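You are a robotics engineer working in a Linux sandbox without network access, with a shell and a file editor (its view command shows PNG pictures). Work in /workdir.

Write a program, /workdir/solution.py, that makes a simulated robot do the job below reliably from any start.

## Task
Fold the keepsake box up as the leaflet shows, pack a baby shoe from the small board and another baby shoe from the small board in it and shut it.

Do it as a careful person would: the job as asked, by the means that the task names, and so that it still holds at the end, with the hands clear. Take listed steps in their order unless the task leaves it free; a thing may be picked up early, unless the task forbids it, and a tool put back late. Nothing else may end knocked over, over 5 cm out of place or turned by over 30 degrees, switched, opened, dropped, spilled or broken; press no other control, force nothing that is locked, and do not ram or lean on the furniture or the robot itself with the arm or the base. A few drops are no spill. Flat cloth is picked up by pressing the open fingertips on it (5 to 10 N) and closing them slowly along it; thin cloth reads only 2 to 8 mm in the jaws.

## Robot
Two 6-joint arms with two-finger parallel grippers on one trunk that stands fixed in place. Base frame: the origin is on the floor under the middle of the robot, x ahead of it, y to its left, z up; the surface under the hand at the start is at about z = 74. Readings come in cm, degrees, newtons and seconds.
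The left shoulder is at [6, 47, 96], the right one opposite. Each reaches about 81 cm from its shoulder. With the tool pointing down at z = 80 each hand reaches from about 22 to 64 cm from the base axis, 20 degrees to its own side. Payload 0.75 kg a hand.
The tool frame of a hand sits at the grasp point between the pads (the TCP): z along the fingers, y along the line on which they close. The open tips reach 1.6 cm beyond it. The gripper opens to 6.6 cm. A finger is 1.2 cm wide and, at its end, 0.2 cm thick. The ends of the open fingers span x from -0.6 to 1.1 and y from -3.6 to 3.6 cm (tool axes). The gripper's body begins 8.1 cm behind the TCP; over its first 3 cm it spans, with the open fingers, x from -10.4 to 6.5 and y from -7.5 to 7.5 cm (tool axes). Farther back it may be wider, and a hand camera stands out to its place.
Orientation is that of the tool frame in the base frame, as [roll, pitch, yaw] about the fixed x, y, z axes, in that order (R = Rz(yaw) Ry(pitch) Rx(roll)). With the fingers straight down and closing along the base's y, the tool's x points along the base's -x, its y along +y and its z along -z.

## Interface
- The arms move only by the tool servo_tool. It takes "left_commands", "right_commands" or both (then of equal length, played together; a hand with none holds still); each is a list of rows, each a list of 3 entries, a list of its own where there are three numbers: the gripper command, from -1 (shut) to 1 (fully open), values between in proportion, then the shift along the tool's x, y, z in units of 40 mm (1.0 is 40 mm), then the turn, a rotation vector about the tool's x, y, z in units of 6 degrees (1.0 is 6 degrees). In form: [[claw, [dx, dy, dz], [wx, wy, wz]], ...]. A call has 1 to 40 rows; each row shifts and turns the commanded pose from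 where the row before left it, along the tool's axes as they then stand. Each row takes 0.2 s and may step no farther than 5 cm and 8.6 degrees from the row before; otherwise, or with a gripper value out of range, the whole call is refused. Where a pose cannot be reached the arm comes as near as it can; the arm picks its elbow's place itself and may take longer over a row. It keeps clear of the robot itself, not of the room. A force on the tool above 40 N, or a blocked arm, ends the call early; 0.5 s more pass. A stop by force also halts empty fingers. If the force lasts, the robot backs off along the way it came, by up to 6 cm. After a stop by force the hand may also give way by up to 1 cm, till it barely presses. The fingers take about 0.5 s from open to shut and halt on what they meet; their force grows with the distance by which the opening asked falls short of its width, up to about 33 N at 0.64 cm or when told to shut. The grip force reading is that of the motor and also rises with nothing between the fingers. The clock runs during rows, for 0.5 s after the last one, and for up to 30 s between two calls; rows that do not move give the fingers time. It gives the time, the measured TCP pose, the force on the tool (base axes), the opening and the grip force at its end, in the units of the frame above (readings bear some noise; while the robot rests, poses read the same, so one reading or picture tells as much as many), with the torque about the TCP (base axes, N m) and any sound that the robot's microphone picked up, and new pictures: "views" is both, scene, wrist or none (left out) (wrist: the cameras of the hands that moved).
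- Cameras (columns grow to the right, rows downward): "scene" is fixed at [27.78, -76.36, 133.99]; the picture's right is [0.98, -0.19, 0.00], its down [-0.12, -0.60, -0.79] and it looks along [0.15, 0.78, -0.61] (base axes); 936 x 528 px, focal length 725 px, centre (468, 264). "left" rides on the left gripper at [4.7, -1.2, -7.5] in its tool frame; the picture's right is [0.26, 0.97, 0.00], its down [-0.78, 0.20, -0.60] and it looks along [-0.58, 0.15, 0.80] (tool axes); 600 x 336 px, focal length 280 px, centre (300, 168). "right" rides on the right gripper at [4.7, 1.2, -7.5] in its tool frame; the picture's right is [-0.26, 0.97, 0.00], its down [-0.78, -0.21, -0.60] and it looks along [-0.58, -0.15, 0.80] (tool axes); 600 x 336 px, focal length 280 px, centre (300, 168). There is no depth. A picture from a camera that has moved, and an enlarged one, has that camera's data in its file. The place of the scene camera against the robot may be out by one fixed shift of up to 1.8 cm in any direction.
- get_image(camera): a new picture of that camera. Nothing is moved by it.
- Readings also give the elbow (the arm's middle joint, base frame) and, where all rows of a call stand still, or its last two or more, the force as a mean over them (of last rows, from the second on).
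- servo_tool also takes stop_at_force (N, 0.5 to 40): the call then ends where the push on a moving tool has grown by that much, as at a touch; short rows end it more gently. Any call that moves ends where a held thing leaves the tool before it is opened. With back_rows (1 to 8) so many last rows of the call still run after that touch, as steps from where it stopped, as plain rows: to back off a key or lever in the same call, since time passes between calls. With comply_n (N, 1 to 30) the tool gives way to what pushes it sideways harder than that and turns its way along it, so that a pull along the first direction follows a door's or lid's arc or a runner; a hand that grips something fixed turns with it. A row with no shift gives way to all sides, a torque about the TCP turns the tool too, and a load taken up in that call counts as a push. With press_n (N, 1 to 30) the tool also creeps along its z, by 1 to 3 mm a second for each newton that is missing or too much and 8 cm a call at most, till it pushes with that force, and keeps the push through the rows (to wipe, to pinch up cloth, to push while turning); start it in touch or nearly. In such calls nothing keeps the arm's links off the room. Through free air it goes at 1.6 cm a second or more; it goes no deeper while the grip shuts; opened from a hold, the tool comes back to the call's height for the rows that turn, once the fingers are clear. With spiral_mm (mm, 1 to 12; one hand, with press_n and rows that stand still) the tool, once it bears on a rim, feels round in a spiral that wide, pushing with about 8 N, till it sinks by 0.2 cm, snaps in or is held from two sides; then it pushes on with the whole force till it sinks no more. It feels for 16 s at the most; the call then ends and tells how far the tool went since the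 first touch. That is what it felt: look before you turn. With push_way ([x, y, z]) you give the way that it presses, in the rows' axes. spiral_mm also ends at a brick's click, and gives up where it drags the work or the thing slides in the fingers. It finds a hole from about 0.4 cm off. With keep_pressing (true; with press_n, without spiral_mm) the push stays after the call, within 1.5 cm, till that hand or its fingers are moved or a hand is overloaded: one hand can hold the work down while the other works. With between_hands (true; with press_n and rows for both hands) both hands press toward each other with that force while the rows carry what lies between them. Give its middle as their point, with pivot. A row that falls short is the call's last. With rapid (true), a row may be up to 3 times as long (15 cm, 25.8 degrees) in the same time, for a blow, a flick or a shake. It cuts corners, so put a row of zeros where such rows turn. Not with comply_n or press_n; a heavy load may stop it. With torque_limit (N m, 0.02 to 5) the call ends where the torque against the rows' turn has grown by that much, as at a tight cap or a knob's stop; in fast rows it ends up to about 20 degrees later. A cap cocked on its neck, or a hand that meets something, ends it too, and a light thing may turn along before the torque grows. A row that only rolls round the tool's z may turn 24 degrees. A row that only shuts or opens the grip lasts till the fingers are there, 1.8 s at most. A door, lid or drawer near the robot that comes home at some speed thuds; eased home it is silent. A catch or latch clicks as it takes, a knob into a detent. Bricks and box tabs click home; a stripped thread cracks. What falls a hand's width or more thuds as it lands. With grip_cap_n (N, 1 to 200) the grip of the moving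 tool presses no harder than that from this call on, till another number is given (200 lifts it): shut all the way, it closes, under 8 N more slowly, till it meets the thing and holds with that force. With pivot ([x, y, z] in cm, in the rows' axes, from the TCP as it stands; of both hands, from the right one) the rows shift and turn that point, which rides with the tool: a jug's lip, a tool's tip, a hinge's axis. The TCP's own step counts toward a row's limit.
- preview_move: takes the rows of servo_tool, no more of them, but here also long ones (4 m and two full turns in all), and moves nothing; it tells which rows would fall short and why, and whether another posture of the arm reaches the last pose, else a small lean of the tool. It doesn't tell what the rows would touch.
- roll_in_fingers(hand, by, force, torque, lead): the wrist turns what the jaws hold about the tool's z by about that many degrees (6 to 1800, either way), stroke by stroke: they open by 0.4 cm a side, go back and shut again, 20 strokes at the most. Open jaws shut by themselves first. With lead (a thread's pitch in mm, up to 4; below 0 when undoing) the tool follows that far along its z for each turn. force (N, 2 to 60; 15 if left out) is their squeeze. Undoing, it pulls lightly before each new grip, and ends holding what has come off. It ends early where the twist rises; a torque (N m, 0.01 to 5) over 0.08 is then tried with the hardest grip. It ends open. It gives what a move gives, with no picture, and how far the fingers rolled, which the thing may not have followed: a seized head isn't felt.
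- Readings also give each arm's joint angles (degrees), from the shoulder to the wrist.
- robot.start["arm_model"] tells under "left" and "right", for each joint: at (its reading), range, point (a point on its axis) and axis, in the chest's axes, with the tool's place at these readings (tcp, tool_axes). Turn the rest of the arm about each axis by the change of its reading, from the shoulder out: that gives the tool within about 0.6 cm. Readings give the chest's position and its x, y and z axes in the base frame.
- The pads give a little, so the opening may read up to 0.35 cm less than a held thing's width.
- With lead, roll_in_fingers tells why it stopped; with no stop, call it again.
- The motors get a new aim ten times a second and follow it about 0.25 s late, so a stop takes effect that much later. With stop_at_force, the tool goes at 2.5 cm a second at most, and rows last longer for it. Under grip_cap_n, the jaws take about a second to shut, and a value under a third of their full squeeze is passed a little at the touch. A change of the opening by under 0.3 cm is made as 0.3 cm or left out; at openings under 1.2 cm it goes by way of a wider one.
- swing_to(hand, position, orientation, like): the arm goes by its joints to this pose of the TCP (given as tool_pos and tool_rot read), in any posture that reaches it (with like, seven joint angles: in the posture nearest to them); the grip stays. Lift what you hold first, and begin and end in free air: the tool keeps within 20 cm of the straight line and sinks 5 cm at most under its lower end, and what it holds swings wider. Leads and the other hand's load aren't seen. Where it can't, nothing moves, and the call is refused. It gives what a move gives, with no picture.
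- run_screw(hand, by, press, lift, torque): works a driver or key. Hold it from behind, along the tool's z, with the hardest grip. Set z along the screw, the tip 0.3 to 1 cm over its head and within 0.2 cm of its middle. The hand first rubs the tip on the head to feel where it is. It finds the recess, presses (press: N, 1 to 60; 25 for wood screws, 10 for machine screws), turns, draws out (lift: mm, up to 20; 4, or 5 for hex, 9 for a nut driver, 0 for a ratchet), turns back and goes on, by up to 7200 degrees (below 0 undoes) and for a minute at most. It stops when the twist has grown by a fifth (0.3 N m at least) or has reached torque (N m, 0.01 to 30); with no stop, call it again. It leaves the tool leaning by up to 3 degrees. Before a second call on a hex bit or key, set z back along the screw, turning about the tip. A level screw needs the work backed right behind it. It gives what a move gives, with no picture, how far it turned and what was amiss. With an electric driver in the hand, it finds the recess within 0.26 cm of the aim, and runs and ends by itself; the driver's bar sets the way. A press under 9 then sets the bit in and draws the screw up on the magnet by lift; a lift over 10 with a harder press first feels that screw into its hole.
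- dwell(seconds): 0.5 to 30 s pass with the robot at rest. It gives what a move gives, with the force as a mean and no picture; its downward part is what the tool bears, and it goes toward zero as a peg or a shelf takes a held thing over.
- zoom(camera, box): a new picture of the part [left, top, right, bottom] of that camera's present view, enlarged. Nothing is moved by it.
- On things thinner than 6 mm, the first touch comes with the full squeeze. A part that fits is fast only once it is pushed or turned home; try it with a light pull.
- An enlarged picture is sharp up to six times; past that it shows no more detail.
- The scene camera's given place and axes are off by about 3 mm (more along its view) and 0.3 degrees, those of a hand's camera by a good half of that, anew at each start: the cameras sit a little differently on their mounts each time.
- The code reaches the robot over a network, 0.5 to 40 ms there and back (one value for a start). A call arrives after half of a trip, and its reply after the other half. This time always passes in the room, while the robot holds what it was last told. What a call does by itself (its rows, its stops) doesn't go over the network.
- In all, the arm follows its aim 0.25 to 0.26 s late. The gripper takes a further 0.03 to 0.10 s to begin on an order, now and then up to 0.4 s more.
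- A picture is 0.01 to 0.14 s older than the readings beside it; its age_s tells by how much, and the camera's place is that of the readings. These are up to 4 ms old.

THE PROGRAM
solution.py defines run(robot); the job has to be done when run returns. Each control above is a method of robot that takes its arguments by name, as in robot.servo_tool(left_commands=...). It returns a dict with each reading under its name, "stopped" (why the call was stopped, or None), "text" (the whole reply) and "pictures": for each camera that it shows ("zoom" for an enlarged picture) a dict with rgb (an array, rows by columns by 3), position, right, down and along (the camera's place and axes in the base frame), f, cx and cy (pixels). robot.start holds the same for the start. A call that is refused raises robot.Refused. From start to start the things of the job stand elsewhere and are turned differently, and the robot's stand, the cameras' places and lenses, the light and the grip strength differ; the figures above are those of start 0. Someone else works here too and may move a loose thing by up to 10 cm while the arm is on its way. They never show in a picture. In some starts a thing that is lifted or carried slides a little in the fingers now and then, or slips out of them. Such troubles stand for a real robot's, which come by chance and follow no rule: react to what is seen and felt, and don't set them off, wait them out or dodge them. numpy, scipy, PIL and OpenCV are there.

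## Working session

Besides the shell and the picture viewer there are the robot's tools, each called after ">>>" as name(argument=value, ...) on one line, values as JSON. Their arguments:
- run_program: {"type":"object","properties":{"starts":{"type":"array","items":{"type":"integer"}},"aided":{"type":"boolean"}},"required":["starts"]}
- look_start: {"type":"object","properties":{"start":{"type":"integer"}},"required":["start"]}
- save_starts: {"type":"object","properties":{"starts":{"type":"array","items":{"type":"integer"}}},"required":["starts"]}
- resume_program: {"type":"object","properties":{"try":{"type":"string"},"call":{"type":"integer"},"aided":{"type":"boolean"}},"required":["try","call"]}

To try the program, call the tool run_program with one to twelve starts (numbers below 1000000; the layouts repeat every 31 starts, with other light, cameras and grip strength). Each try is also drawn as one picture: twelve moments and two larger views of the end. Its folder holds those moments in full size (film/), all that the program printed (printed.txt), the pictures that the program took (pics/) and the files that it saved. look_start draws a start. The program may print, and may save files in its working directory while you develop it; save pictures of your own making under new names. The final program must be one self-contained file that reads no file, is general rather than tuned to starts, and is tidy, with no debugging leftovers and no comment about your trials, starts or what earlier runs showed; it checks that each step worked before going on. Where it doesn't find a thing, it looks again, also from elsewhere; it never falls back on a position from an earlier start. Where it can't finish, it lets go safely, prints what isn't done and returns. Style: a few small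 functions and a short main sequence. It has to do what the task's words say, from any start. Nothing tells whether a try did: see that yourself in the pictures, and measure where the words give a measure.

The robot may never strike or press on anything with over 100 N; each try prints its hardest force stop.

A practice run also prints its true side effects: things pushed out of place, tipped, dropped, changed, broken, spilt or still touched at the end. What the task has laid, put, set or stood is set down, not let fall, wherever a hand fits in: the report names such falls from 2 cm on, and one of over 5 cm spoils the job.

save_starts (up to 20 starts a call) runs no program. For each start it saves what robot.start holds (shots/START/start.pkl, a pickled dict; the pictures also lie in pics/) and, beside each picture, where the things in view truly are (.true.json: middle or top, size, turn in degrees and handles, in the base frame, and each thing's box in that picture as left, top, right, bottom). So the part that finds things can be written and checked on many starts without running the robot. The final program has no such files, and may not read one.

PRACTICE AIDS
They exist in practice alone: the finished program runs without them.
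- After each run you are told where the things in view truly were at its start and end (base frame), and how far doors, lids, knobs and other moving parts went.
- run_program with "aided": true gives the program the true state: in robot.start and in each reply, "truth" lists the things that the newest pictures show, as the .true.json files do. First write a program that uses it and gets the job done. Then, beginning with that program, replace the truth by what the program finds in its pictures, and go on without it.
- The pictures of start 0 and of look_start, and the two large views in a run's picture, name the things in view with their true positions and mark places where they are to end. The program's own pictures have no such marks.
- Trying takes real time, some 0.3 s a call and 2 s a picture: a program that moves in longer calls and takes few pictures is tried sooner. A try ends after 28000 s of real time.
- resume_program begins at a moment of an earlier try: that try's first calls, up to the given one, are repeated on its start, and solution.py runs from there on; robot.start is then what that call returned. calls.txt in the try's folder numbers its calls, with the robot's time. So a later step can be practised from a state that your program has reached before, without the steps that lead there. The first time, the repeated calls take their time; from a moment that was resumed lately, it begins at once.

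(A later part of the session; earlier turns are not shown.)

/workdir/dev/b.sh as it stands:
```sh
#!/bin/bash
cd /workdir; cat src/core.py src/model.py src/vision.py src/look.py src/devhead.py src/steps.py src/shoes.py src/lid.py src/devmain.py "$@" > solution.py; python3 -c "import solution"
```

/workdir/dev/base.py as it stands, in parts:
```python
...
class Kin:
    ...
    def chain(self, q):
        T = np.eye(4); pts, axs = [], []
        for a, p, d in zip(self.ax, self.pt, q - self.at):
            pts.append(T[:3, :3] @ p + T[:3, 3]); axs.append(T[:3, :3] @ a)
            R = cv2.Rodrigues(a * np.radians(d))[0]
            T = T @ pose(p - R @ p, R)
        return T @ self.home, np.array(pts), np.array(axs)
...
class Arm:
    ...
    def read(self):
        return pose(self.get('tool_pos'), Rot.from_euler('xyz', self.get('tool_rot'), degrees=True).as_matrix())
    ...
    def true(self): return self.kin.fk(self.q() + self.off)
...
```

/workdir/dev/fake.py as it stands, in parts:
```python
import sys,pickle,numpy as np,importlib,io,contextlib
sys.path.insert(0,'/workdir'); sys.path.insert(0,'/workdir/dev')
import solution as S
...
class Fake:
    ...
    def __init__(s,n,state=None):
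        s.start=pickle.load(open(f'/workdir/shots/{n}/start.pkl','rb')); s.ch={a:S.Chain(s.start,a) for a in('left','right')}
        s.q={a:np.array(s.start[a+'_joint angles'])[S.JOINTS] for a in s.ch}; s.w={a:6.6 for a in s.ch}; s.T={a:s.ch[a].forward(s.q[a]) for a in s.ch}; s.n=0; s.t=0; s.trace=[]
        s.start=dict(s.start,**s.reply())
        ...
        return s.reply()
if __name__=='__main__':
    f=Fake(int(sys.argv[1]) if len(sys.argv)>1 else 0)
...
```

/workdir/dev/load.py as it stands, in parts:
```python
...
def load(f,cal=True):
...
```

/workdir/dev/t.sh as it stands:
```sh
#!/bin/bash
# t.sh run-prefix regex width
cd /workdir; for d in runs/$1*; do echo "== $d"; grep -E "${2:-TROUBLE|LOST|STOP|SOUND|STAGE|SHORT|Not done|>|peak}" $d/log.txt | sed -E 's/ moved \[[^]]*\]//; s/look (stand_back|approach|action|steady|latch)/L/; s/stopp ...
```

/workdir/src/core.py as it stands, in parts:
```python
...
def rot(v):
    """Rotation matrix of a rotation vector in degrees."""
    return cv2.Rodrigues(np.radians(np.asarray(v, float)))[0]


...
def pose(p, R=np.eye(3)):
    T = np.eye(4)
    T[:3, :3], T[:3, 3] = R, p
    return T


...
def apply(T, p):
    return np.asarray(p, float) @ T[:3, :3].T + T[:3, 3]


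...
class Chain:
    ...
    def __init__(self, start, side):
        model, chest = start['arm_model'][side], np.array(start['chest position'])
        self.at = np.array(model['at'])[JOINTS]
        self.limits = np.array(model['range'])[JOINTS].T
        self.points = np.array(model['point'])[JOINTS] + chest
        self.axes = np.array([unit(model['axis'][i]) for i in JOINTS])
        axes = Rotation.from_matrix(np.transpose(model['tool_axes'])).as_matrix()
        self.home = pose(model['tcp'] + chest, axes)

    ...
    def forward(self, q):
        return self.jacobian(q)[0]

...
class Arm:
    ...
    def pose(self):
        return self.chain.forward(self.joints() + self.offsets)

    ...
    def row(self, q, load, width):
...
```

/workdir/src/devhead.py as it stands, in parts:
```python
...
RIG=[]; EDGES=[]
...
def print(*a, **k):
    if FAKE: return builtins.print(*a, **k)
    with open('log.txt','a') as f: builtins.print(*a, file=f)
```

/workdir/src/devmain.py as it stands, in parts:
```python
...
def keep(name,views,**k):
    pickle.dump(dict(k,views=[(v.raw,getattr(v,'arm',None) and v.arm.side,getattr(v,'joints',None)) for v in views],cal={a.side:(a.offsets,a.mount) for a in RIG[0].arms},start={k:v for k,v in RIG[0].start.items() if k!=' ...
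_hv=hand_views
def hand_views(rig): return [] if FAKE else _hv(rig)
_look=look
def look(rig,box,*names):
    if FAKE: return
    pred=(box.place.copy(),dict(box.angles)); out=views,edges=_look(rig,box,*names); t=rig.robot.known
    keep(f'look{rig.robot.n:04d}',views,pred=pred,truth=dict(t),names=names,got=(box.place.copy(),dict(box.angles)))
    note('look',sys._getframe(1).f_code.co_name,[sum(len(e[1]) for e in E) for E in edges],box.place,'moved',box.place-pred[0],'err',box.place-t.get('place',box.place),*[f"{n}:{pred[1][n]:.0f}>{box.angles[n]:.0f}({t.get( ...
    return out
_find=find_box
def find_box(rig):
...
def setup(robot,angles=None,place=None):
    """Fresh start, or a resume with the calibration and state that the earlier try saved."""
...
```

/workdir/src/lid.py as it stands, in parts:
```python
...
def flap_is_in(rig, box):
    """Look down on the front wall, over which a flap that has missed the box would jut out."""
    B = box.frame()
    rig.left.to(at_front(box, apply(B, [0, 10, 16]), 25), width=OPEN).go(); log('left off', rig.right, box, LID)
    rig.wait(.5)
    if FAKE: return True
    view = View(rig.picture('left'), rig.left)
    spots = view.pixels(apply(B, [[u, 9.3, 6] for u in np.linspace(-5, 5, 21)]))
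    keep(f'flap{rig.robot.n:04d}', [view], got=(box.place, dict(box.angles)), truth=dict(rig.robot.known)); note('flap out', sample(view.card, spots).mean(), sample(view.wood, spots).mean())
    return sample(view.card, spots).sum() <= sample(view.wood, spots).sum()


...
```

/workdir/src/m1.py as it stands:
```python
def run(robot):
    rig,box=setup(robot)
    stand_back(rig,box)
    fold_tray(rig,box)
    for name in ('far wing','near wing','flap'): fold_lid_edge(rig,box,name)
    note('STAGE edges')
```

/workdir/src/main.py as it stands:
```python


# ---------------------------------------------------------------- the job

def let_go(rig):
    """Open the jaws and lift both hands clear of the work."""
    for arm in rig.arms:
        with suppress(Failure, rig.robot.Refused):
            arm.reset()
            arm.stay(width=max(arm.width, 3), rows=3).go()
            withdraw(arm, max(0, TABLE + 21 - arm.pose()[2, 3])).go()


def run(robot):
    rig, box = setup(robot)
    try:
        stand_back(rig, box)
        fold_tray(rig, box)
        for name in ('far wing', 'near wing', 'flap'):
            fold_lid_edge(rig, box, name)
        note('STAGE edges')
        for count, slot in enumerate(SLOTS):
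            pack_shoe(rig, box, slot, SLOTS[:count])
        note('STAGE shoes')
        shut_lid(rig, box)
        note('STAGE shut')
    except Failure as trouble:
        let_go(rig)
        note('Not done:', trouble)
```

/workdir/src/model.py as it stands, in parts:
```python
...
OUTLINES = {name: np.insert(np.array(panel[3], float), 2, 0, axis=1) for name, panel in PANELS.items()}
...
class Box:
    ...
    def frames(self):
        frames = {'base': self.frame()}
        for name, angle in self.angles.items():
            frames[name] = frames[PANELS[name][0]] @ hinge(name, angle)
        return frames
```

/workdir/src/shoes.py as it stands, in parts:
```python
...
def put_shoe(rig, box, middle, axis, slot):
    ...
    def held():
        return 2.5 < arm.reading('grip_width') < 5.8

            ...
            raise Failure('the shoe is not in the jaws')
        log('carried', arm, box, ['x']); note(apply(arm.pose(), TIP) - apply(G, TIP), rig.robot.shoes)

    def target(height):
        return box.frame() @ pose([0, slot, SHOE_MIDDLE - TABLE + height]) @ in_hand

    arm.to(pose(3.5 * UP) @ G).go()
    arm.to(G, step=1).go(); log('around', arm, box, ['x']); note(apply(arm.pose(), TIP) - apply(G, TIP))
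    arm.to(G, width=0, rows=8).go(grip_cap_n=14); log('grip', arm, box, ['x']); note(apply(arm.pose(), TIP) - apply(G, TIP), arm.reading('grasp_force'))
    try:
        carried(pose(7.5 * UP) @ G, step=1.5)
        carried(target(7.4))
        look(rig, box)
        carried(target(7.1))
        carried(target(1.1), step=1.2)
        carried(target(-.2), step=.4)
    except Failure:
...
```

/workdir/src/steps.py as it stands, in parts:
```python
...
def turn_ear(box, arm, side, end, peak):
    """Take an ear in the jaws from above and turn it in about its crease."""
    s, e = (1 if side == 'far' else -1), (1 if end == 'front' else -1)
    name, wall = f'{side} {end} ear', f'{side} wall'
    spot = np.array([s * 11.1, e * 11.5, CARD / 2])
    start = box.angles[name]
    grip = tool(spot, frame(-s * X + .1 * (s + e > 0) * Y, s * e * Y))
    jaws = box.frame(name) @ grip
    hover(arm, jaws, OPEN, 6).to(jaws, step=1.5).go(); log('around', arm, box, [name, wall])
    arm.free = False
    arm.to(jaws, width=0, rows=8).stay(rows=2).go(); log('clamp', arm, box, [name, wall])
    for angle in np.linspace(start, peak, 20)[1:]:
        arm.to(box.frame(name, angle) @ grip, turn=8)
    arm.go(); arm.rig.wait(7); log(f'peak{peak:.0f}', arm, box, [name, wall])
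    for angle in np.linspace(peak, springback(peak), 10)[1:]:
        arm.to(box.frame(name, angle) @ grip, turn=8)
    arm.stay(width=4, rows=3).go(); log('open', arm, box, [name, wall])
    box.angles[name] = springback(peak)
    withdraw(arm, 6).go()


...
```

>>> run_program(starts=[1,2,3,9,22,30], aided=true)

```text
start 1: the program crashed; ended at 28 s after 24 calls; force stops 0; side effects: none; picture: runs/067_start1/film.png
truly, at the start (base frame, cm): keepsake box middle [43.9, -6.7, 74.1], turned 173.0 degrees; baby shoe middle [44.6, 27.0, 76.2], turned 78.0 degrees; keepsake box inside top [43.9, -6.9, 74.3], turned 173.0 degrees; baby shoe middle [58.1, 23.3, 76.2], turned 73.0 degrees; keepsake box right side middle [33.1, -5.3, 74.1], turned to -0.0 degrees (shut 90.0, open 0.0); keepsake box right back ear middle [31.8, -16.0, 74.1], turned to 0.0 degrees (shut 90.0, open 0.0); keepsake box right front ear middle [34.5, 5.4, 74.1], turned to -0.0 degrees (shut 90.0, open 0.0); keepsake box back wall middle [42.6, -17.5, 74.1], turned to -0.0 degrees (shut 90.0, open 0.0); keepsake box front wall middle [45.3, 4.2, 74.1], turned to -0.0 degrees (shut 90.0, open 0.0); keepsake box wall top middle [45.7, 7.2, 74.1], turned to -0.0 degrees (shut 90.0, open 0.0); keepsake box inner wall middle [46.1, 10.2, 74.1], turned to -0.0 degrees (shut 90.0, open 0.0); keepsake box left side middle [54.8, -8.1, 74.1], turned to -0.0 degrees (shut 90.0, open 0.0); keepsake box right lid wing middle [31.5, -26.9, 74.1], turned to 0.0 degrees (shut 90.0, open 0.0); small board middle [51.3, 25.1, 74.2], turned 75.0 degrees; keepsake box lid middle [41.2, -27.8, 74.1], turned to 0.0 degrees (shut 90.0, open 0.0); keepsake box left back ear middle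 [53.4, -18.7, 74.1], turned to 0.0 degrees (shut 90.0, open 0.0)
truly, at the end (base frame, cm): keepsake box middle [43.9, -6.7, 74.1], turned 173.0 degrees; baby shoe middle [44.6, 27.0, 76.2], turned 78.0 degrees; keepsake box inside top [43.9, -6.9, 74.3], turned 173.0 degrees; baby shoe middle [58.1, 23.3, 76.2], turned 73.0 degrees; keepsake box lid flap middle [40.0, -37.7, 74.1], turned to 0.0 degrees (shut 90.0, open 0.0); keepsake box inner wall middle [46.1, 10.2, 74.1], turned to -0.0 degrees (shut 90.0, open 0.0); keepsake box wall top middle [45.7, 7.2, 74.1], turned to -0.0 degrees (shut 90.0, open 0.0); keepsake box lid middle [41.2, -27.8, 74.1], turned to 0.0 degrees (shut 90.0, open 0.0); keepsake box right front ear middle [34.5, 5.4, 74.1], turned to -0.0 degrees (shut 90.0, open 0.0); small board middle [51.3, 25.1, 74.2], turned 75.0 degrees; keepsake box front wall middle [45.3, 4.2, 74.1], turned to -0.0 degrees (shut 90.0, open 0.0); keepsake box right lid wing middle [31.5, -26.9, 74.1], turned to 0.0 degrees (shut 90.0, open 0.0); keepsake box left lid wing middle [51.0, -29.4, 74.1], turned to 0.0 degrees (shut 90.0, open 0.0); keepsake box left front ear middle [56.1, 2.6, 74.1], turned to -0.0 degrees (shut 90.0, open 0.0); keepsake box back wall middle [42.6, -17.5, 74.1], turned to -0.0 degrees (shut 90.0, open 0.0); keepsake box right side middle [33.1, -5.3, 74.1], turned to -0.0 degrees (shut 90.0, open 0.0)
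truly, parts that move: keepsake box right side turns from 90 (shut) to 0 (open) degrees: -0 at the start, -0 to -0 on the way, -0 at the end; keepsake box right back ear turns from 90 (shut) to 0 (open) degrees: 0 at the start, 0 to 0 on the way, 0 at the end; keepsake box right front ear turns from 90 (shut) to 0 (open) degrees: -0 at the start, -0 to -0 on the way, -0 at the end; keepsake box back wall turns from 90 (shut) to 0 (open) degrees: -0 at the start, -0 to -0 on the way, -0 at the end; keepsake box front wall turns from 90 (shut) to 0 (open) degrees: -0 at the start, -0 to -0 on the way, -0 at the end; keepsake box wall top turns from 90 (shut) to 0 (open) degrees: -0 at the start, -0 to -0 on the way, -0 at the end; keepsake box inner wall turns from 90 (shut) to 0 (open) degrees: -0 at the start, -0 to -0 on the way, -0 at the end; keepsake box left side turns from 90 (shut) to 0 (open) degrees: -0 at the start, -0 to -0 on the way, -0 at the end
Traceback (most recent call last):
  File "solution.py", line 1371, in run
    stand_back(rig, box)
    ~~~~~~~~~~^^^^^^^^^^
  File "solution.py", line 718, in stand_back
    return look(rig, box, *names)
  File "solution.py", line 1332, in look
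    pred=(box.place.copy(),dict(box.angles)); out=views,edges=_look(rig,box,*names); t=rig.robot.known
                                                  ^^^^^^^^^^^
TypeError: cannot unpack non-iterable NoneType object

start 2: the program crashed; ended at 29 s after 24 calls; force stops 0; side effects: none; picture: runs/067_start2/film.png
truly, at the start (base frame, cm): keepsake box middle [45.6, -9.7, 74.1], turned -147.0 degrees; baby shoe middle [41.2, 37.3, 76.2], turned 158.0 degrees; keepsake box inside top [45.7, -9.9, 74.3], turned -147.0 degrees; baby shoe middle [36.5, 24.1, 76.2], turned 163.0 degrees; small board middle [38.9, 30.7, 74.2], turned 160.0 degrees; keepsake box right front ear middle [30.6, -6.7, 74.1], turned to -0.0 degrees (shut 90.0, open 0.0); keepsake box right side middle [36.5, -15.7, 74.1], turned to -0.0 degrees (shut 90.0, open 0.0); keepsake box front wall middle [39.7, -0.6, 74.1], turned to -0.0 degrees (shut 90.0, open 0.0); keepsake box wall top middle [38.0, 2.0, 74.1], turned to -0.0 degrees (shut 90.0, open 0.0); keepsake box inner wall middle [36.3, 4.6, 74.1], turned to 0.0 degrees (shut 90.0, open 0.0); keepsake box right back ear middle [42.4, -24.7, 74.1], turned to 0.0 degrees (shut 90.0, open 0.0); keepsake box back wall middle [51.6, -18.9, 74.1], turned to -0.0 degrees (shut 90.0, open 0.0); keepsake box left front ear middle [48.9, 5.2, 74.1], turned to -0.0 degrees (shut 90.0, open 0.0); keepsake box left side middle [54.8, -3.8, 74.1], turned to -0.0 degrees (shut 90.0, open 0.0); keepsake box left back ear middle [60.6, -12.8, 74.1], turned to 0.0 degrees (shut 90.0, open 0.0); keepsake box leaflet middle [76.3, 13.4, 87.3], turned -91.0 degrees
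truly, at the end (base frame, cm): keepsake box middle [45.6, -9.7, 74.1], turned -147.0 degrees; baby shoe middle [41.2, 37.3, 76.2], turned 158.0 degrees; keepsake box inside top [45.7, -9.9, 74.3], turned -147.0 degrees; baby shoe middle [36.5, 24.1, 76.2], turned 163.0 degrees; keepsake box inner wall middle [36.3, 4.6, 74.1], turned to 0.0 degrees (shut 90.0, open 0.0); keepsake box right lid wing middle [49.2, -33.2, 74.1], turned to 0.0 degrees (shut 90.0, open 0.0); keepsake box left front ear middle [48.9, 5.2, 74.1], turned to -0.0 degrees (shut 90.0, open 0.0); keepsake box wall top middle [38.0, 2.0, 74.1], turned to -0.0 degrees (shut 90.0, open 0.0); keepsake box front wall middle [39.7, -0.6, 74.1], turned to -0.0 degrees (shut 90.0, open 0.0); keepsake box right back ear middle [42.4, -24.7, 74.1], turned to 0.0 degrees (shut 90.0, open 0.0); small board middle [38.9, 30.7, 74.2], turned 160.0 degrees; keepsake box lid middle [57.3, -27.6, 74.1], turned to 0.0 degrees (shut 90.0, open 0.0); keepsake box lid flap middle [62.7, -35.9, 74.1], turned to 0.0 degrees (shut 90.0, open 0.0); keepsake box left side middle [54.8, -3.8, 74.1], turned to -0.0 degrees (shut 90.0, open 0.0); keepsake box back wall middle [51.6, -18.9, 74.1], turned to -0.0 degrees (shut 90.0, open 0.0); keepsake box right front ear middle [30.6, -6.7, 74.1], turned to -0.0 degrees (shut 90.0, open 0.0)
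truly, parts that move: keepsake box right front ear turns from 90 (shut) to 0 (open) degrees: -0 at the start, -0 to -0 on the way, -0 at the end; keepsake box right side turns from 90 (shut) to 0 (open) degrees: -0 at the start, -0 to -0 on the way, -0 at the end; keepsake box front wall turns from 90 (shut) to 0 (open) degrees: -0 at the start, -0 to -0 on the way, -0 at the end; keepsake box wall top turns from 90 (shut) to 0 (open) degrees: -0 at the start, -0 to -0 on the way, -0 at the end; keepsake box inner wall turns from 90 (shut) to 0 (open) degrees: 0 at the start, 0 to 0 on the way, 0 at the end; keepsake box right back ear turns from 90 (shut) to 0 (open) degrees: 0 at the start, 0 to 0 on the way, 0 at the end; keepsake box back wall turns from 90 (shut) to 0 (open) degrees: -0 at the start, -0 to -0 on the way, -0 at the end; keepsake box left front ear turns from 90 (shut) to 0 (open) degrees: -0 at the start, -0 to -0 on the way, -0 at the end
Traceback (most recent call last):
  File "solution.py", line 1371, in run
    stand_back(rig, box)
    ~~~~~~~~~~^^^^^^^^^^
  File "solution.py", line 718, in stand_back
    return look(rig, box, *names)
  File "solution.py", line 1332, in look
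    pred=(box.place.copy(),dict(box.angles)); out=views,edges=_look(rig,box,*names); t=rig.robot.known
                                                  ^^^^^^^^^^^
TypeError: cannot unpack non-iterable NoneType object

start 3: the program crashed; ended at 28 s after 24 calls; force stops 0; side effects: none; picture: runs/067_start3/film.png
truly, at the start (base frame, cm): keepsake box middle [32.7, 6.4, 74.1], turned -179.0 degrees; baby shoe middle [50.8, 30.1, 76.2], turned 80.0 degrees; keepsake box inside top [32.7, 6.2, 74.3], turned -179.0 degrees; baby shoe middle [36.9, 32.0, 76.2], turned 85.0 degrees; keepsake box back wall middle [32.9, -4.5, 74.1], turned to -0.0 degrees (shut 90.0, open 0.0); keepsake box left back ear middle [43.8, -4.2, 74.1], turned to 0.0 degrees (shut 90.0, open 0.0); keepsake box left side middle [43.7, 6.6, 74.1], turned to -0.0 degrees (shut 90.0, open 0.0); keepsake box right back ear middle [22.0, -4.5, 74.1], turned to 0.0 degrees (shut 90.0, open 0.0); keepsake box lid middle [33.1, -14.9, 74.1], turned to 0.0 degrees (shut 90.0, open 0.0); keepsake box right side middle [21.8, 6.2, 74.1], turned to -0.0 degrees (shut 90.0, open 0.0); keepsake box left lid wing middle [43.0, -15.1, 74.1], turned to 0.0 degrees (shut 90.0, open 0.0); keepsake box right lid wing middle [23.3, -15.4, 74.1], turned to 0.0 degrees (shut 90.0, open 0.0); keepsake box front wall middle [32.6, 17.3, 74.1], turned to -0.0 degrees (shut 90.0, open 0.0); small board middle [43.8, 31.0, 74.2], turned 82.0 degrees; keepsake box left front ear middle [43.5, 17.4, 74.1], turned to -0.0 degrees (shut 90.0, open 0.0); keepsake box wall top middle [32.5, 20.4, 74.1], turned to -0.0 degrees (shut 90.0, open 0.0)
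truly, at the end (base frame, cm): keepsake box middle [32.7, 6.4, 74.1], turned -179.0 degrees; baby shoe middle [50.8, 30.1, 76.2], turned 80.0 degrees; keepsake box inside top [32.7, 6.2, 74.3], turned -179.0 degrees; baby shoe middle [36.9, 32.0, 76.2], turned 85.0 degrees; keepsake box lid flap middle [33.3, -24.8, 74.1], turned to 0.0 degrees (shut 90.0, open 0.0); keepsake box inner wall middle [32.4, 23.5, 74.1], turned to -0.0 degrees (shut 90.0, open 0.0); keepsake box wall top middle [32.5, 20.4, 74.1], turned to -0.0 degrees (shut 90.0, open 0.0); keepsake box right lid wing middle [23.3, -15.4, 74.1], turned to 0.0 degrees (shut 90.0, open 0.0); keepsake box lid middle [33.1, -14.9, 74.1], turned to 0.0 degrees (shut 90.0, open 0.0); keepsake box front wall middle [32.6, 17.3, 74.1], turned to -0.0 degrees (shut 90.0, open 0.0); keepsake box right front ear middle [21.7, 17.0, 74.1], turned to -0.0 degrees (shut 90.0, open 0.0); small board middle [43.8, 31.0, 74.2], turned 82.0 degrees; keepsake box left lid wing middle [43.0, -15.1, 74.1], turned to 0.0 degrees (shut 90.0, open 0.0); keepsake box left front ear middle [43.5, 17.4, 74.1], turned to -0.0 degrees (shut 90.0, open 0.0); keepsake box back wall middle [32.9, -4.5, 74.1], turned to -0.0 degrees (shut 90.0, open 0.0); keepsake box right back ear middle [22.0, -4.5, 74.1], turned to 0.0 degrees (shut 90.0, open 0.0)
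truly, parts that move: keepsake box back wall turns from 90 (shut) to 0 (open) degrees: -0 at the start, -0 to -0 on the way, -0 at the end; keepsake box left back ear turns from 90 (shut) to 0 (open) degrees: 0 at the start, 0 to 0 on the way, 0 at the end; keepsake box left side turns from 90 (shut) to 0 (open) degrees: -0 at the start, -0 to -0 on the way, -0 at the end; keepsake box right back ear turns from 90 (shut) to 0 (open) degrees: 0 at the start, 0 to 0 on the way, 0 at the end; keepsake box lid turns from 90 (shut) to 0 (open) degrees: 0 at the start, 0 to 0 on the way, 0 at the end; keepsake box right side turns from 90 (shut) to 0 (open) degrees: -0 at the start, -0 to -0 on the way, -0 at the end; keepsake box left lid wing turns from 90 (shut) to 0 (open) degrees: 0 at the start, 0 to 0 on the way, 0 at the end; keepsake box right lid wing turns from 90 (shut) to 0 (open) degrees: 0 at the start, 0 to 0 on the way, 0 at the end
Traceback (most recent call last):
  File "solution.py", line 1371, in run
    stand_back(rig, box)
    ~~~~~~~~~~^^^^^^^^^^
  File "solution.py", line 718, in stand_back
    return look(rig, box, *names)
  File "solution.py", line 1332, in look
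    pred=(box.place.copy(),dict(box.angles)); out=views,edges=_look(rig,box,*names); t=rig.robot.known
                                                  ^^^^^^^^^^^
TypeError: cannot unpack non-iterable NoneType object

start 9: the program crashed; ended at 28 s after 24 calls; force stops 0; side effects: none; picture: runs/067_start9/film.png
truly, at the start (base frame, cm): keepsake box middle [48.5, -1.2, 74.1], turned -177.0 degrees; baby shoe middle [60.1, 29.0, 76.2], turned -77.0 degrees; keepsake box inside top [48.5, -1.3, 74.3], turned -177.0 degrees; baby shoe middle [46.3, 26.6, 76.2], turned -82.0 degrees; keepsake box inner wall middle [47.5, 15.9, 74.1], turned to -0.0 degrees (shut 90.0, open 0.0); keepsake box right side middle [37.6, -1.8, 74.1], turned to -0.0 degrees (shut 90.0, open 0.0); keepsake box right front ear middle [37.0, 8.9, 74.1], turned to -0.0 degrees (shut 90.0, open 0.0); keepsake box wall top middle [47.7, 12.8, 74.1], turned to -0.0 degrees (shut 90.0, open 0.0); small board middle [53.2, 27.8, 74.2], turned -80.0 degrees; keepsake box front wall middle [47.8, 9.7, 74.1], turned to -0.0 degrees (shut 90.0, open 0.0); keepsake box right back ear middle [38.2, -12.5, 74.1], turned to 0.0 degrees (shut 90.0, open 0.0); keepsake box back wall middle [49.1, -12.1, 74.1], turned to -0.0 degrees (shut 90.0, open 0.0); keepsake box left front ear middle [58.7, 10.2, 74.1], turned to -0.0 degrees (shut 90.0, open 0.0); keepsake box right lid wing middle [39.9, -23.4, 74.1], turned to 0.0 degrees (shut 90.0, open 0.0); keepsake box lid middle [49.7, -22.5, 74.1], turned to 0.0 degrees (shut 90.0, open 0.0); keepsake box left side middle [59.4, -0.5, 74.1], turned to -0.0 degrees (shut 90.0, open 0.0)
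truly, at the end (base frame, cm): keepsake box middle [48.5, -1.2, 74.1], turned -177.0 degrees; baby shoe middle [60.1, 29.0, 76.2], turned -77.0 degrees; keepsake box inside top [48.5, -1.3, 74.3], turned -177.0 degrees; baby shoe middle [46.3, 26.6, 76.2], turned -82.0 degrees; keepsake box lid flap middle [50.3, -32.4, 74.1], turned to 0.0 degrees (shut 90.0, open 0.0); keepsake box inner wall middle [47.5, 15.9, 74.1], turned to -0.0 degrees (shut 90.0, open 0.0); keepsake box right lid wing middle [39.9, -23.4, 74.1], turned to 0.0 degrees (shut 90.0, open 0.0); keepsake box wall top middle [47.7, 12.8, 74.1], turned to -0.0 degrees (shut 90.0, open 0.0); small board middle [53.2, 27.8, 74.2], turned -80.0 degrees; keepsake box lid middle [49.7, -22.5, 74.1], turned to 0.0 degrees (shut 90.0, open 0.0); keepsake box front wall middle [47.8, 9.7, 74.1], turned to -0.0 degrees (shut 90.0, open 0.0); keepsake box right front ear middle [37.0, 8.9, 74.1], turned to -0.0 degrees (shut 90.0, open 0.0); keepsake box left lid wing middle [59.5, -22.2, 74.1], turned to 0.0 degrees (shut 90.0, open 0.0); keepsake box left front ear middle [58.7, 10.2, 74.1], turned to -0.0 degrees (shut 90.0, open 0.0); keepsake box right back ear middle [38.2, -12.5, 74.1], turned to 0.0 degrees (shut 90.0, open 0.0); keepsake box back wall middle [49.1, -12.1, 74.1], turned to -0.0 degrees (shut 90.0, open 0.0)
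truly, parts that move: keepsake box inner wall turns from 90 (shut) to 0 (open) degrees: -0 at the start, -0 to -0 on the way, -0 at the end; keepsake box right side turns from 90 (shut) to 0 (open) degrees: -0 at the start, -0 to -0 on the way, -0 at the end; keepsake box right front ear turns from 90 (shut) to 0 (open) degrees: -0 at the start, -0 to -0 on the way, -0 at the end; keepsake box wall top turns from 90 (shut) to 0 (open) degrees: -0 at the start, -0 to -0 on the way, -0 at the end; keepsake box front wall turns from 90 (shut) to 0 (open) degrees: -0 at the start, -0 to -0 on the way, -0 at the end; keepsake box right back ear turns from 90 (shut) to 0 (open) degrees: 0 at the start, 0 to 0 on the way, 0 at the end; keepsake box back wall turns from 90 (shut) to 0 (open) degrees: -0 at the start, -0 to -0 on the way, -0 at the end; keepsake box left front ear turns from 90 (shut) to 0 (open) degrees: -0 at the start, -0 to -0 on the way, -0 at the end
Traceback (most recent call last):
  File "solution.py", line 1371, in run
    stand_back(rig, box)
    ~~~~~~~~~~^^^^^^^^^^
  File "solution.py", line 718, in stand_back
    return look(rig, box, *names)
  File "solution.py", line 1332, in look
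    pred=(box.place.copy(),dict(box.angles)); out=views,edges=_look(rig,box,*names); t=rig.robot.known
                                                  ^^^^^^^^^^^
TypeError: cannot unpack non-iterable NoneType object

start 22: the program crashed; ended at 28 s after 24 calls; force stops 0; side effects: none; picture: runs/067_start22/film.png
truly, at the start (base frame, cm): keepsake box middle [44.9, 0.4, 74.1], turned 171.0 degrees; baby shoe middle [43.8, 26.3, 76.2], turned 77.0 degrees; keepsake box inside top [44.9, 0.2, 74.3], turned 171.0 degrees; baby shoe middle [57.3, 22.4, 76.2], turned 72.0 degrees; keepsake box right front ear middle [35.8, 12.7, 74.1], turned to -0.0 degrees (shut 90.0, open 0.0); keepsake box inner wall middle [47.6, 17.2, 74.1], turned to 0.0 degrees (shut 90.0, open 0.0); keepsake box wall top middle [47.1, 14.2, 74.1], turned to -0.0 degrees (shut 90.0, open 0.0); small board middle [50.5, 24.3, 74.2], turned 74.0 degrees; keepsake box right back ear middle [32.4, -8.5, 74.1], turned to 0.0 degrees (shut 90.0, open 0.0); keepsake box front wall middle [46.6, 11.1, 74.1], turned to -0.0 degrees (shut 90.0, open 0.0); keepsake box right side middle [34.1, 2.1, 74.1], turned to -0.0 degrees (shut 90.0, open 0.0); keepsake box back wall middle [43.2, -10.4, 74.1], turned to -0.0 degrees (shut 90.0, open 0.0); keepsake box right lid wing middle [31.8, -19.5, 74.1], turned to 0.0 degrees (shut 90.0, open 0.0); keepsake box left front ear middle [57.4, 9.3, 74.1], turned to -0.0 degrees (shut 90.0, open 0.0); keepsake box lid middle [41.5, -20.7, 74.1], turned to 0.0 degrees (shut 90.0, open 0.0); keepsake box left back ear middle [54.0, -12.0, 74.1], turned to 0.0 degrees (shut 90.0, open 0.0)
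truly, at the end (base frame, cm): keepsake box middle [44.9, 0.4, 74.1], turned 171.0 degrees; baby shoe middle [43.8, 26.3, 76.2], turned 77.0 degrees; keepsake box inside top [44.9, 0.2, 74.3], turned 171.0 degrees; baby shoe middle [57.3, 22.4, 76.2], turned 72.0 degrees; keepsake box lid flap middle [40.0, -30.5, 74.1], turned to 0.0 degrees (shut 90.0, open 0.0); keepsake box inner wall middle [47.6, 17.2, 74.1], turned to 0.0 degrees (shut 90.0, open 0.0); small board middle [50.5, 24.3, 74.2], turned 74.0 degrees; keepsake box lid middle [41.5, -20.7, 74.1], turned to 0.0 degrees (shut 90.0, open 0.0); keepsake box wall top middle [47.1, 14.2, 74.1], turned to -0.0 degrees (shut 90.0, open 0.0); keepsake box right front ear middle [35.8, 12.7, 74.1], turned to -0.0 degrees (shut 90.0, open 0.0); keepsake box front wall middle [46.6, 11.1, 74.1], turned to -0.0 degrees (shut 90.0, open 0.0); keepsake box left lid wing middle [51.2, -22.6, 74.1], turned to 0.0 degrees (shut 90.0, open 0.0); keepsake box right lid wing middle [31.8, -19.5, 74.1], turned to 0.0 degrees (shut 90.0, open 0.0); keepsake box back wall middle [43.2, -10.4, 74.1], turned to -0.0 degrees (shut 90.0, open 0.0); keepsake box left front ear middle [57.4, 9.3, 74.1], turned to -0.0 degrees (shut 90.0, open 0.0); keepsake box right side middle [34.1, 2.1, 74.1], turned to -0.0 degrees (shut 90.0, open 0.0)
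truly, parts that move: keepsake box right front ear turns from 90 (shut) to 0 (open) degrees: -0 at the start, -0 to -0 on the way, -0 at the end; keepsake box inner wall turns from 90 (shut) to 0 (open) degrees: 0 at the start, 0 to 0 on the way, 0 at the end; keepsake box wall top turns from 90 (shut) to 0 (open) degrees: -0 at the start, -0 to -0 on the way, -0 at the end; keepsake box right back ear turns from 90 (shut) to 0 (open) degrees: 0 at the start, 0 to 0 on the way, 0 at the end; keepsake box front wall turns from 90 (shut) to 0 (open) degrees: -0 at the start, -0 to -0 on the way, -0 at the end; keepsake box right side turns from 90 (shut) to 0 (open) degrees: -0 at the start, -0 to -0 on the way, -0 at the end; keepsake box back wall turns from 90 (shut) to 0 (open) degrees: -0 at the start, -0 to -0 on the way, -0 at the end; keepsake box right lid wing turns from 90 (shut) to 0 (open) degrees: 0 at the start, 0 to 0 on the way, 0 at the end
Traceback (most recent call last):
  File "solution.py", line 1371, in run
    stand_back(rig, box)
    ~~~~~~~~~~^^^^^^^^^^
  File "solution.py", line 718, in stand_back
    return look(rig, box, *names)
  File "solution.py", line 1332, in look
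    pred=(box.place.copy(),dict(box.angles)); out=views,edges=_look(rig,box,*names); t=rig.robot.known
                                                  ^^^^^^^^^^^
TypeError: cannot unpack non-iterable NoneType object

start 30: the program crashed; ended at 28 s after 24 calls; force stops 0; side effects: none; picture: runs/067_start30/film.png
truly, at the start (base frame, cm): keepsake box middle [34.2, -1.2, 74.1], turned 143.0 degrees; baby shoe middle [32.8, 28.3, 76.2], turned -93.0 degrees; keepsake box inside top [34.1, -1.4, 74.3], turned 143.0 degrees; baby shoe middle [46.8, 28.1, 76.2], turned -88.0 degrees; small board middle [39.8, 28.3, 74.2], turned -91.0 degrees; keepsake box back wall middle [27.6, -10.0, 74.1], turned to -0.0 degrees (shut 90.0, open 0.0); keepsake box right side middle [25.4, 5.3, 74.1], turned to -0.0 degrees (shut 90.0, open 0.0); keepsake box right back ear middle [19.0, -3.3, 74.1], turned to 0.0 degrees (shut 90.0, open 0.0); keepsake box right front ear middle [31.9, 13.9, 74.1], turned to -0.0 degrees (shut 90.0, open 0.0); keepsake box left side middle [42.9, -7.8, 74.1], turned to -0.0 degrees (shut 90.0, open 0.0); keepsake box front wall middle [40.7, 7.5, 74.1], turned to -0.0 degrees (shut 90.0, open 0.0); keepsake box inner wall middle [44.4, 12.4, 74.1], turned to -0.0 degrees (shut 90.0, open 0.0); keepsake box left back ear middle [36.4, -16.4, 74.1], turned to 0.0 degrees (shut 90.0, open 0.0); keepsake box lid middle [21.4, -18.3, 74.1], turned to -0.0 degrees (shut 90.0, open 0.0); keepsake box wall top middle [42.6, 10.0, 74.1], turned to -0.0 degrees (shut 90.0, open 0.0); keepsake box left front ear middle [49.3, 0.8, 74.1], turned to -0.0 degrees (shut 90.0, open 0.0)
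truly, at the end (base frame, cm): keepsake box middle [34.2, -1.2, 74.1], turned 143.0 degrees; baby shoe middle [32.8, 28.3, 76.2], turned -93.0 degrees; keepsake box inside top [34.1, -1.4, 74.3], turned 143.0 degrees; baby shoe middle [46.8, 28.1, 76.2], turned -88.0 degrees; keepsake box right front ear middle [31.9, 13.9, 74.1], turned to -0.0 degrees (shut 90.0, open 0.0); keepsake box left lid wing middle [29.1, -24.5, 74.1], turned to 0.0 degrees (shut 90.0, open 0.0); small board middle [39.8, 28.3, 74.2], turned -91.0 degrees; keepsake box lid flap middle [15.4, -26.3, 74.1], turned to 0.0 degrees (shut 90.0, open 0.0); keepsake box right side middle [25.4, 5.3, 74.1], turned to -0.0 degrees (shut 90.0, open 0.0); keepsake box inner wall middle [44.4, 12.4, 74.1], turned to -0.0 degrees (shut 90.0, open 0.0); keepsake box lid middle [21.4, -18.3, 74.1], turned to -0.0 degrees (shut 90.0, open 0.0); keepsake box wall top middle [42.6, 10.0, 74.1], turned to -0.0 degrees (shut 90.0, open 0.0); keepsake box front wall middle [40.7, 7.5, 74.1], turned to -0.0 degrees (shut 90.0, open 0.0); keepsake box left back ear middle [36.4, -16.4, 74.1], turned to 0.0 degrees (shut 90.0, open 0.0); keepsake box back wall middle [27.6, -10.0, 74.1], turned to -0.0 degrees (shut 90.0, open 0.0); keepsake box right lid wing middle [13.3, -12.7, 74.1], turned to 0.0 degrees (shut 90.0, open 0.0)
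truly, parts that move: keepsake box back wall turns from 90 (shut) to 0 (open) degrees: -0 at the start, -0 to -0 on the way, -0 at the end; keepsake box right side turns from 90 (shut) to 0 (open) degrees: -0 at the start, -0 to -0 on the way, -0 at the end; keepsake box right back ear turns from 90 (shut) to 0 (open) degrees: 0 at the start, 0 to 0 on the way, 0 at the end; keepsake box right front ear turns from 90 (shut) to 0 (open) degrees: -0 at the start, -0 to -0 on the way, -0 at the end; keepsake box left side turns from 90 (shut) to 0 (open) degrees: -0 at the start, -0 to -0 on the way, -0 at the end; keepsake box front wall turns from 90 (shut) to 0 (open) degrees: -0 at the start, -0 to -0 on the way, -0 at the end; keepsake box inner wall turns from 90 (shut) to 0 (open) degrees: -0 at the start, -0 to -0 on the way, -0 at the end; keepsake box left back ear turns from 90 (shut) to 0 (open) degrees: 0 at the start, 0 to 0 on the way, 0 at the end
Traceback (most recent call last):
  File "solution.py", line 1371, in run
    stand_back(rig, box)
    ~~~~~~~~~~^^^^^^^^^^
  File "solution.py", line 718, in stand_back
    return look(rig, box, *names)
  File "solution.py", line 1332, in look
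    pred=(box.place.copy(),dict(box.angles)); out=views,edges=_look(rig,box,*names); t=rig.robot.known
                                                  ^^^^^^^^^^^
TypeError: cannot unpack non-iterable NoneType object
```

```bash
cd /workdir; dev/t.sh 067 'TROUBLE|LOST|STOP|STAGE|SHORT|Not done|calibrated' 200
```

```text
== runs/067_start1
#20 calibrated 1037 0.99 [44.4 -6.7 -7.1] [ 1.7  0.5 -0.7 -4.1 -1.4 -1.6] [ 1.   0.6 -1.  -2.2 -1.   0.7]
    pred=(box.place.copy(),dict(box.angles)); out=views,edges=_look(rig,box,*names); t=rig.robot.known
                                                  ^^^^^^^^^^^
TypeError: cannot unpack non-iterable NoneType object
== runs/067_start2
#20 calibrated 1113 0.99 [ 45.6 -10.1  32.5] [ 0.9  0.1 -0.6 -1.1 -1.1 -1.8] [-0.2  0.2 -0.5 -1.3  2.1 -0.8]
    pred=(box.place.copy(),dict(box.angles)); out=views,edges=_look(rig,box,*names); t=rig.robot.known
                                                  ^^^^^^^^^^^
TypeError: cannot unpack non-iterable NoneType object
== runs/067_start22
#20 calibrated 1198 0.99 [44.7  0.7 -8.8] [-0.2  0.4 -0.5 -1.3  2.3 -2.6] [-0.5 -0.4  0.1  2.9 -0.5 -0.7]
    pred=(box.place.copy(),dict(box.angles)); out=views,edges=_look(rig,box,*names); t=rig.robot.known
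                                                  ^^^^^^^^^^^
TypeError: cannot unpack non-iterable NoneType object
== runs/067_start3
#20 calibrated 950 0.98 [33.3  6.2  0.9] [-0.6  0.3 -0.4  2.2 -1.  -0.8] [-1.5 -0.1 -0.2  4.  -0.4  1.1]
    pred=(box.place.copy(),dict(box.angles)); out=views,edges=_look(rig,box,*names); t=rig.robot.known
                                                  ^^^^^^^^^^^
TypeError: cannot unpack non-iterable NoneType object
== runs/067_start30
#20 calibrated 869 0.99 [ 33.9  -1.4 -37.7] [ 0.5 -0.3  0.2  0.1 -0.8  2.1] [-1.6 -0.5  0.4  3.2  1.4  0.4]
    pred=(box.place.copy(),dict(box.angles)); out=views,edges=_look(rig,box,*names); t=rig.robot.known
                                                  ^^^^^^^^^^^
TypeError: cannot unpack non-iterable NoneType object
== runs/067_start9
#20 calibrated 1199 0.98 [48.4 -1.7  2.8] [-0.3 -0.4  0.2  2.6 -1.   0.6] [-0.8 -0.1 -0.2  1.2  1.8  1.8]
    pred=(box.place.copy(),dict(box.angles)); out=views,edges=_look(rig,box,*names); t=rig.robot.known
                                                  ^^^^^^^^^^^
TypeError: cannot unpack non-iterable NoneType object
```

```bash
cd /workdir; python3 - <<'E'
p='src/devmain.py'; s=open(p).read()
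s=s.replace("pred=(box.place.copy(),dict(box.angles)); out=views,edges=_look(rig,box,*names); t=rig.robot.known","pred=(box.place.copy(),dict(box.angles)); err=None\n    try: _look(rig,box,*names)\n    except Failure as e: err=e\n    views,edges=EDGES; t=rig.robot.known")
s=s.replace("    return out\n","    if err: raise err\n")
s=s.replace("sys._getframe(1).f_code.co_name","sys._getframe(1+(sys._getframe(1).f_code.co_name=='confirm')).f_code.co_name")
s=s.replace("return [] if FAKE else _hv(rig)","return [] if FAKE==1 else _hv(rig)").replace("    if FAKE: return\n","    if FAKE==1: return\n")
open(p,'w').write(s)
p='src/lid.py'; s=open(p).read()
s=s.replace("if FAKE: return True","if FAKE==1: return True")
open(p,'w').write(s)
E
cat > dev/smoke.py <<'E'
# whole program offline: kinematic robot, pictures drawn from the program's own belief
import sys,os,json,glob; sys.path.insert(0,'/workdir/dev')
from fake import *
import cv2
S.FAKE=2
class Smoke(Fake):
    def __init__(s,n):
        Fake.__init__(s,n); P=pickle.load(open(f'/workdir/shots/{n}/start.pkl','rb')); s.cam={}
        for a in s.ch:
            c=P['pictures'][a]; s.cam[a]=np.linalg.inv(s.T[a])@S.pose(c['position'],np.column_stack([c['right'],c['down'],c['along']]))
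        T=json.load(open(glob.glob(f'/workdir/shots/{n}/pics/*scene.true.json')[0])); T=T if isinstance(T,list) else T.get('things',T)
        s.shoes=[S.pose(t['centre'],S.rot((t['yaw']+90)*S.UP)) for t in T if t['name']=='baby shoe']; s.held=None
    def servo_tool(s,**k):
        r=Fake.servo_tool(s,**k); T=s.T['left']
        if s.held: s.shoes[s.held[0]]=T@s.held[1]
        if s.w['left']>3.7: s.held=None
        elif not s.held and k.get('grip_cap_n')==14:
            for i,P in enumerate(s.shoes):
                if np.linalg.norm(P[:3,3]-S.apply(T,S.TIP))<2: s.held=(i,np.linalg.inv(T)@P)
        return s.reply()
    def reply(s):
        r=Fake.reply(s)
        if getattr(s,'held',None): r['left_grip_width']=3.65
        return r
    def get_image(s,camera):
        r=s.reply(); C=s.ch[camera].forward(np.delete(r[camera+'_joint angles'],2))@s.cam[camera]; im=np.zeros((336,600,3),np.uint8)+np.uint8([190,160,110])
        def poly(P,c):
            L=(P-C[:3,3])@C[:3,:3]; cv2.fillPoly(im,[np.round(8*(280*L[:,:2]/np.maximum(L[:,2:],1)+[299.5,167.5])).astype(np.int32)],c,16,3)
        for n,F in S.RIG[1].frames().items():
            for d in (0,.3): poly(S.apply(F,S.OUTLINES[n]+d*S.UP),(30,120,120))
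        for P in s.shoes: poly(S.apply(P,[(5*np.cos(a),2.2*np.sin(a),0) for a in np.arange(0,6.28,.2)]),(220,160,175))
        return dict(r,pictures={camera:dict(rgb=im,position=C[:3,3],right=C[:3,0],down=C[:3,1],along=C[:3,2],f=280,cx=300,cy=168)})
if __name__=='__main__':
    os.makedirs('/workdir/tmp/smoke',exist_ok=True); os.chdir('/workdir/tmp/smoke')
    f=Smoke(int(sys.argv[1]) if len(sys.argv)>1 else 0)
    with contextlib.redirect_stdout(io.StringIO()) as o, contextlib.redirect_stderr(io.StringIO()) as e: S.run(f)
    open('out.txt','w').write(o.getvalue()); open('warn.txt','w').write(e.getvalue())
    print('calls',f.n,'time',f.t); print(*[l[:150] for l in o.getvalue().split('\n') if any(w in l for w in('TROUBLE','STAGE','Not done'))],sep='\n')
E
dev/b.sh src/main.py; time python3 dev/smoke.py 9
```

```text
calls 155 time 390.7000000000002
#146 STAGE sides
#166 TROUBLE the right hand cannot reach [ 28. -16.  78.]
#179 TROUBLE the right hand cannot reach [ 29. -17.  79.]
#192 TROUBLE the right hand cannot reach [ 29. -16.  79.]
#205 TROUBLE the right hand cannot reach [ 28. -16.  80.]
#230 TROUBLE the right hand cannot reach [ 28. -15.  80.]
#238 Not done: the near back ear is not folded in
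real	0m22.689s
user	0m22.581s
sys	0m0.085s
```

```bash
cd /workdir; sed -n '/STAGE sides/,$p' tmp/smoke/out.txt | cut -c1-200 | head -20; dev/b.sh src/m1.py;  python3 dev/fake.py 9 2>&1 | tail -3 | cut -c1-250; dev/b.sh src/main.py
```

```text
#146 STAGE sides
#150 look approach [263, 47] [ 39.9  -7.5 -11.9] moved [-0.1  0.2  0. ] err [0. 0. 0.]
#157 look stand_back [233, 251] [37.9 -4.5 -0. ] moved [-0.1  0.  -0. ] err [0. 0. 0.]
#161 look approach [94, 252] [37.9 -4.6 -0. ] moved [-0.  -0.1 -0. ] err [0. 0. 0.]
#164 look action [257] [37.8 -4.7 -0. ] moved [-0.  -0.1 -0. ] err [0. 0. 0.]
#165 around [-10.1 -11.3   2.7] F[0. 0. 0.] w6.6  None
#166 clamp [-10.1 -11.3   2.7] F[0. 0. 0.] w0.3  None
#166 TROUBLE the right hand cannot reach [ 28. -16.  78.]
#170 look stand_back [211, 253] [37.7 -4.7 -0.1] moved [-0.1  0.  -0. ] err [0. 0. 0.] near back ear:-21>-21(-1)
#174 look approach [89, 256] [37.7 -4.7 -0.1] moved [-0.  -0.1 -0. ] err [0. 0. 0.]
#177 look action [250] [37.6 -4.9 -0.1] moved [-0.1 -0.1 -0. ] err [0. 0. 0.]
#178 around [-10.6 -11.2   2.3] F[0. 0. 0.] w6.6  None
#179 clamp [-10.6 -11.2   2.3] F[0. 0. 0.] w0.3  None
#179 TROUBLE the right hand cannot reach [ 29. -17.  79.]
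#183 look stand_back [216, 251] [37.6 -4.8 -0.1] moved [-0.1  0.  -0. ] err [0. 0. 0.] near back ear:-22>-23(-1)
#187 look approach [77, 248] [37.5 -4.9 -0.1] moved [-0.  -0.1 -0. ] err [0. 0. 0.]
#190 look action [249] [37.5 -5.1 -0.1] moved [-0.1 -0.2  0. ] err [0. 0. 0.]
#191 around [-11.  -11.2   1.8] F[0. 0. 0.] w6.6  None
#192 clamp [-11.  -11.2   1.8] F[0. 0. 0.] w0.3  None
#192 TROUBLE the right hand cannot reach [ 29. -16.  79.]
!! 357 hold:742<fold_lid_edge:1048 left mount 0.5 from near back ear
!! 396 stand_back:716<fold_lid_edge:1048 left mount 0.3 from far back ear; left mount 0.3 from near back ear
calls 397 time 861.0999999999972 #401 STAGE edges
```

```bash
cd /workdir; cat > tmp/m1.py <<'E'
import sys; sys.path.insert(0,'/workdir/dev')
from fake import *
import itertools
f=Fake(9); rig,box=S.setup(f)
for side,end,place in (('near','back',[38,-4.5,0]),('near','front',[38,-4.5,0]),('far','front',[33.5,-15.5,0]),('far','back',[33.5,-15.5,0])):
  for wall in (82,88,92,96):
    bad=[]
    for dx,dy,dw,ear in itertools.product((-.8,.8),(-1.2,1.2),(-3.5,3.5),(-25,)):
        f=Fake(9); rig,box=S.setup(f); box.place=np.array(place)+[dx,dy,dw]; box.angles.update({side+' wall':wall,f'{side} {end} ear':ear})
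        arm=rig.left if (side,end)==('near','front') else rig.right
        with contextlib.redirect_stdout(io.StringIO()),contextlib.redirect_stderr(io.StringIO()) as e:
            try: S.turn_ear(box,arm,side,end,155)
            except S.Failure as x: bad.append((dx,dy,dw,(arm.aim).round().tolist()))
    print(side,end,wall,len(bad),bad[:2])
print(rig.right.chain.limits)
E
python3 tmp/m1.py; grep "near wall:" tmp/smoke/out.txt | cut -c1-200
```

```text
near back 82 7 [(-0.8, -1.2, -3.5, [60.0, 22.0, 120.0, -12.0, 36.0, -175.0]), (-0.8, -1.2, 3.5, [57.0, 15.0, 121.0, -10.0, 40.0, 175.0])]
near back 88 3 [(-0.8, -1.2, -3.5, [63.0, 33.0, 48.0, 0.0, 101.0, 63.0]), (-0.8, 1.2, -3.5, [63.0, 33.0, 48.0, 0.0, 101.0, 63.0])]
near back 92 0 []
near back 96 0 []
near front 82 8 [(-0.8, -1.2, -3.5, [35.0, 6.0, 94.0, 0.0, 81.0, 34.0]), (-0.8, -1.2, 3.5, [67.0, 35.0, 94.0, -10.0, 49.0, -173.0])]
near front 88 4 [(-0.8, -1.2, 3.5, [35.0, 6.0, 94.0, 0.0, 81.0, 34.0]), (-0.8, 1.2, 3.5, [35.0, 6.0, 94.0, 0.0, 81.0, 34.0])]
near front 92 4 [(-0.8, -1.2, 3.5, [35.0, 6.0, 94.0, 0.0, 81.0, 34.0]), (-0.8, 1.2, 3.5, [35.0, 6.0, 94.0, 0.0, 81.0, 34.0])]
near front 96 2 [(-0.8, -1.2, 3.5, [35.0, 6.0, 94.0, 0.0, 81.0, 34.0]), (0.8, -1.2, 3.5, [35.0, 6.0, 94.0, 0.0, 81.0, 34.0])]
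far front 82 0 []
far front 88 0 []
far front 92 0 []
far front 96 0 []
far back 82 0 []
far back 88 0 []
far back 92 0 []
far back 96 0 []
[[-175. -104.    2. -175. -105. -175.]
 [ 175.   70.  178.  175.  126.  175.]]
#146 look stand_back [250, 243] [ 40.   -7.7 -11.9] moved [-0.1  0.   0. ] err [0. 0. 0.] near wall:91>88(-1)
```

```bash
cd /workdir; sed -i 's/    start = box.angles\[name\]$/    start = max(0, box.angles[name])/; s/    jaws = box.frame(name) @ grip/    jaws = box.frame(name, start) @ grip/' src/steps.py; dev/b.sh src/main.py; cat >> tmp/m1.py <<'E'
for side,end,place in (('near','back',[38,-4.5,0]),('near','front',[38,-4.5,0]),('far','front',[33.5,-15.5,0]),('far','back',[33.5,-15.5,0])):
        f=Fake(9); rig,box=S.setup(f); box.place=np.array(place); box.angles.update({side+' wall':88,f'{side} {end} ear':0})
        arm=rig.left if (side,end)==('near','front') else rig.right; Q=[]; row=arm.row
        arm.row=lambda q,l,w:(Q.append((q,w)),row(q,l,w))
        with contextlib.redirect_stdout(io.StringIO()),contextlib.redirect_stderr(io.StringIO()) as e: S.turn_ear(box,arm,side,end,155)
        r=np.array([q for q,w in Q if w<.1]); print(side,end,r[0],r.min(0),r.max(0))
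E
python3 tmp/m1.py
```

```text
near back 82 0 []
near back 88 0 []
near back 92 0 []
near back 96 0 []
near front 82 0 []
near front 88 0 []
near front 92 0 []
near front 96 0 []
far front 82 0 []
far front 88 0 []
far front 92 0 []
far front 96 0 []
far back 82 0 []
far back 88 0 []
far back 92 0 []
far back 96 0 []
[[-175. -104.    2. -175. -105. -175.]
 [ 175.   70.  178.  175.  126.  175.]]
near back [ 53.1  24.9 112.5  -2.4  41.4 144.9] [50.9 24.9 93.3 -2.4 41.4 -6.5] [ 57.2  34.8 112.5  -2.1  50.9 144.9]
near front [ 59.9  35.3  92.6  -2.2  51.2 151.2] [57.6 35.3 67.3 -2.2 51.2 -1.7] [ 62.4  48.1  92.6  -1.9  63.7 151.2]
far front [ 48.   50.7  62.5   5.9  63.9 135.6] [ 46.7  46.3  62.5  -0.4  63.9 -18.3] [ 48.4  50.7  71.3   7.9  69.6 135.6]
far back [ 29.1  29.4 103.8   1.2  48.5 -61.8] [ 29.1  27.1  97.5   1.2  46.6 -61.8] [ 37.4  32.6 108.    1.7  51.4 101.3]
```

```bash
cd /workdir; time python3 dev/smoke.py 9
```

```text
calls 162 time 434.10000000000025
#146 STAGE sides
#182 TROUBLE the left hand cannot reach [28.  7. 84.]
#195 TROUBLE the left hand cannot reach [28.  7. 79.]
#208 TROUBLE the left hand cannot reach [28.  7. 79.]
#221 TROUBLE the left hand cannot reach [28.  7. 79.]
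#246 TROUBLE the left hand cannot reach [27.  6. 79.]
#254 Not done: the near front ear is not folded in
real	0m24.077s
user	0m23.992s
sys	0m0.094s
```

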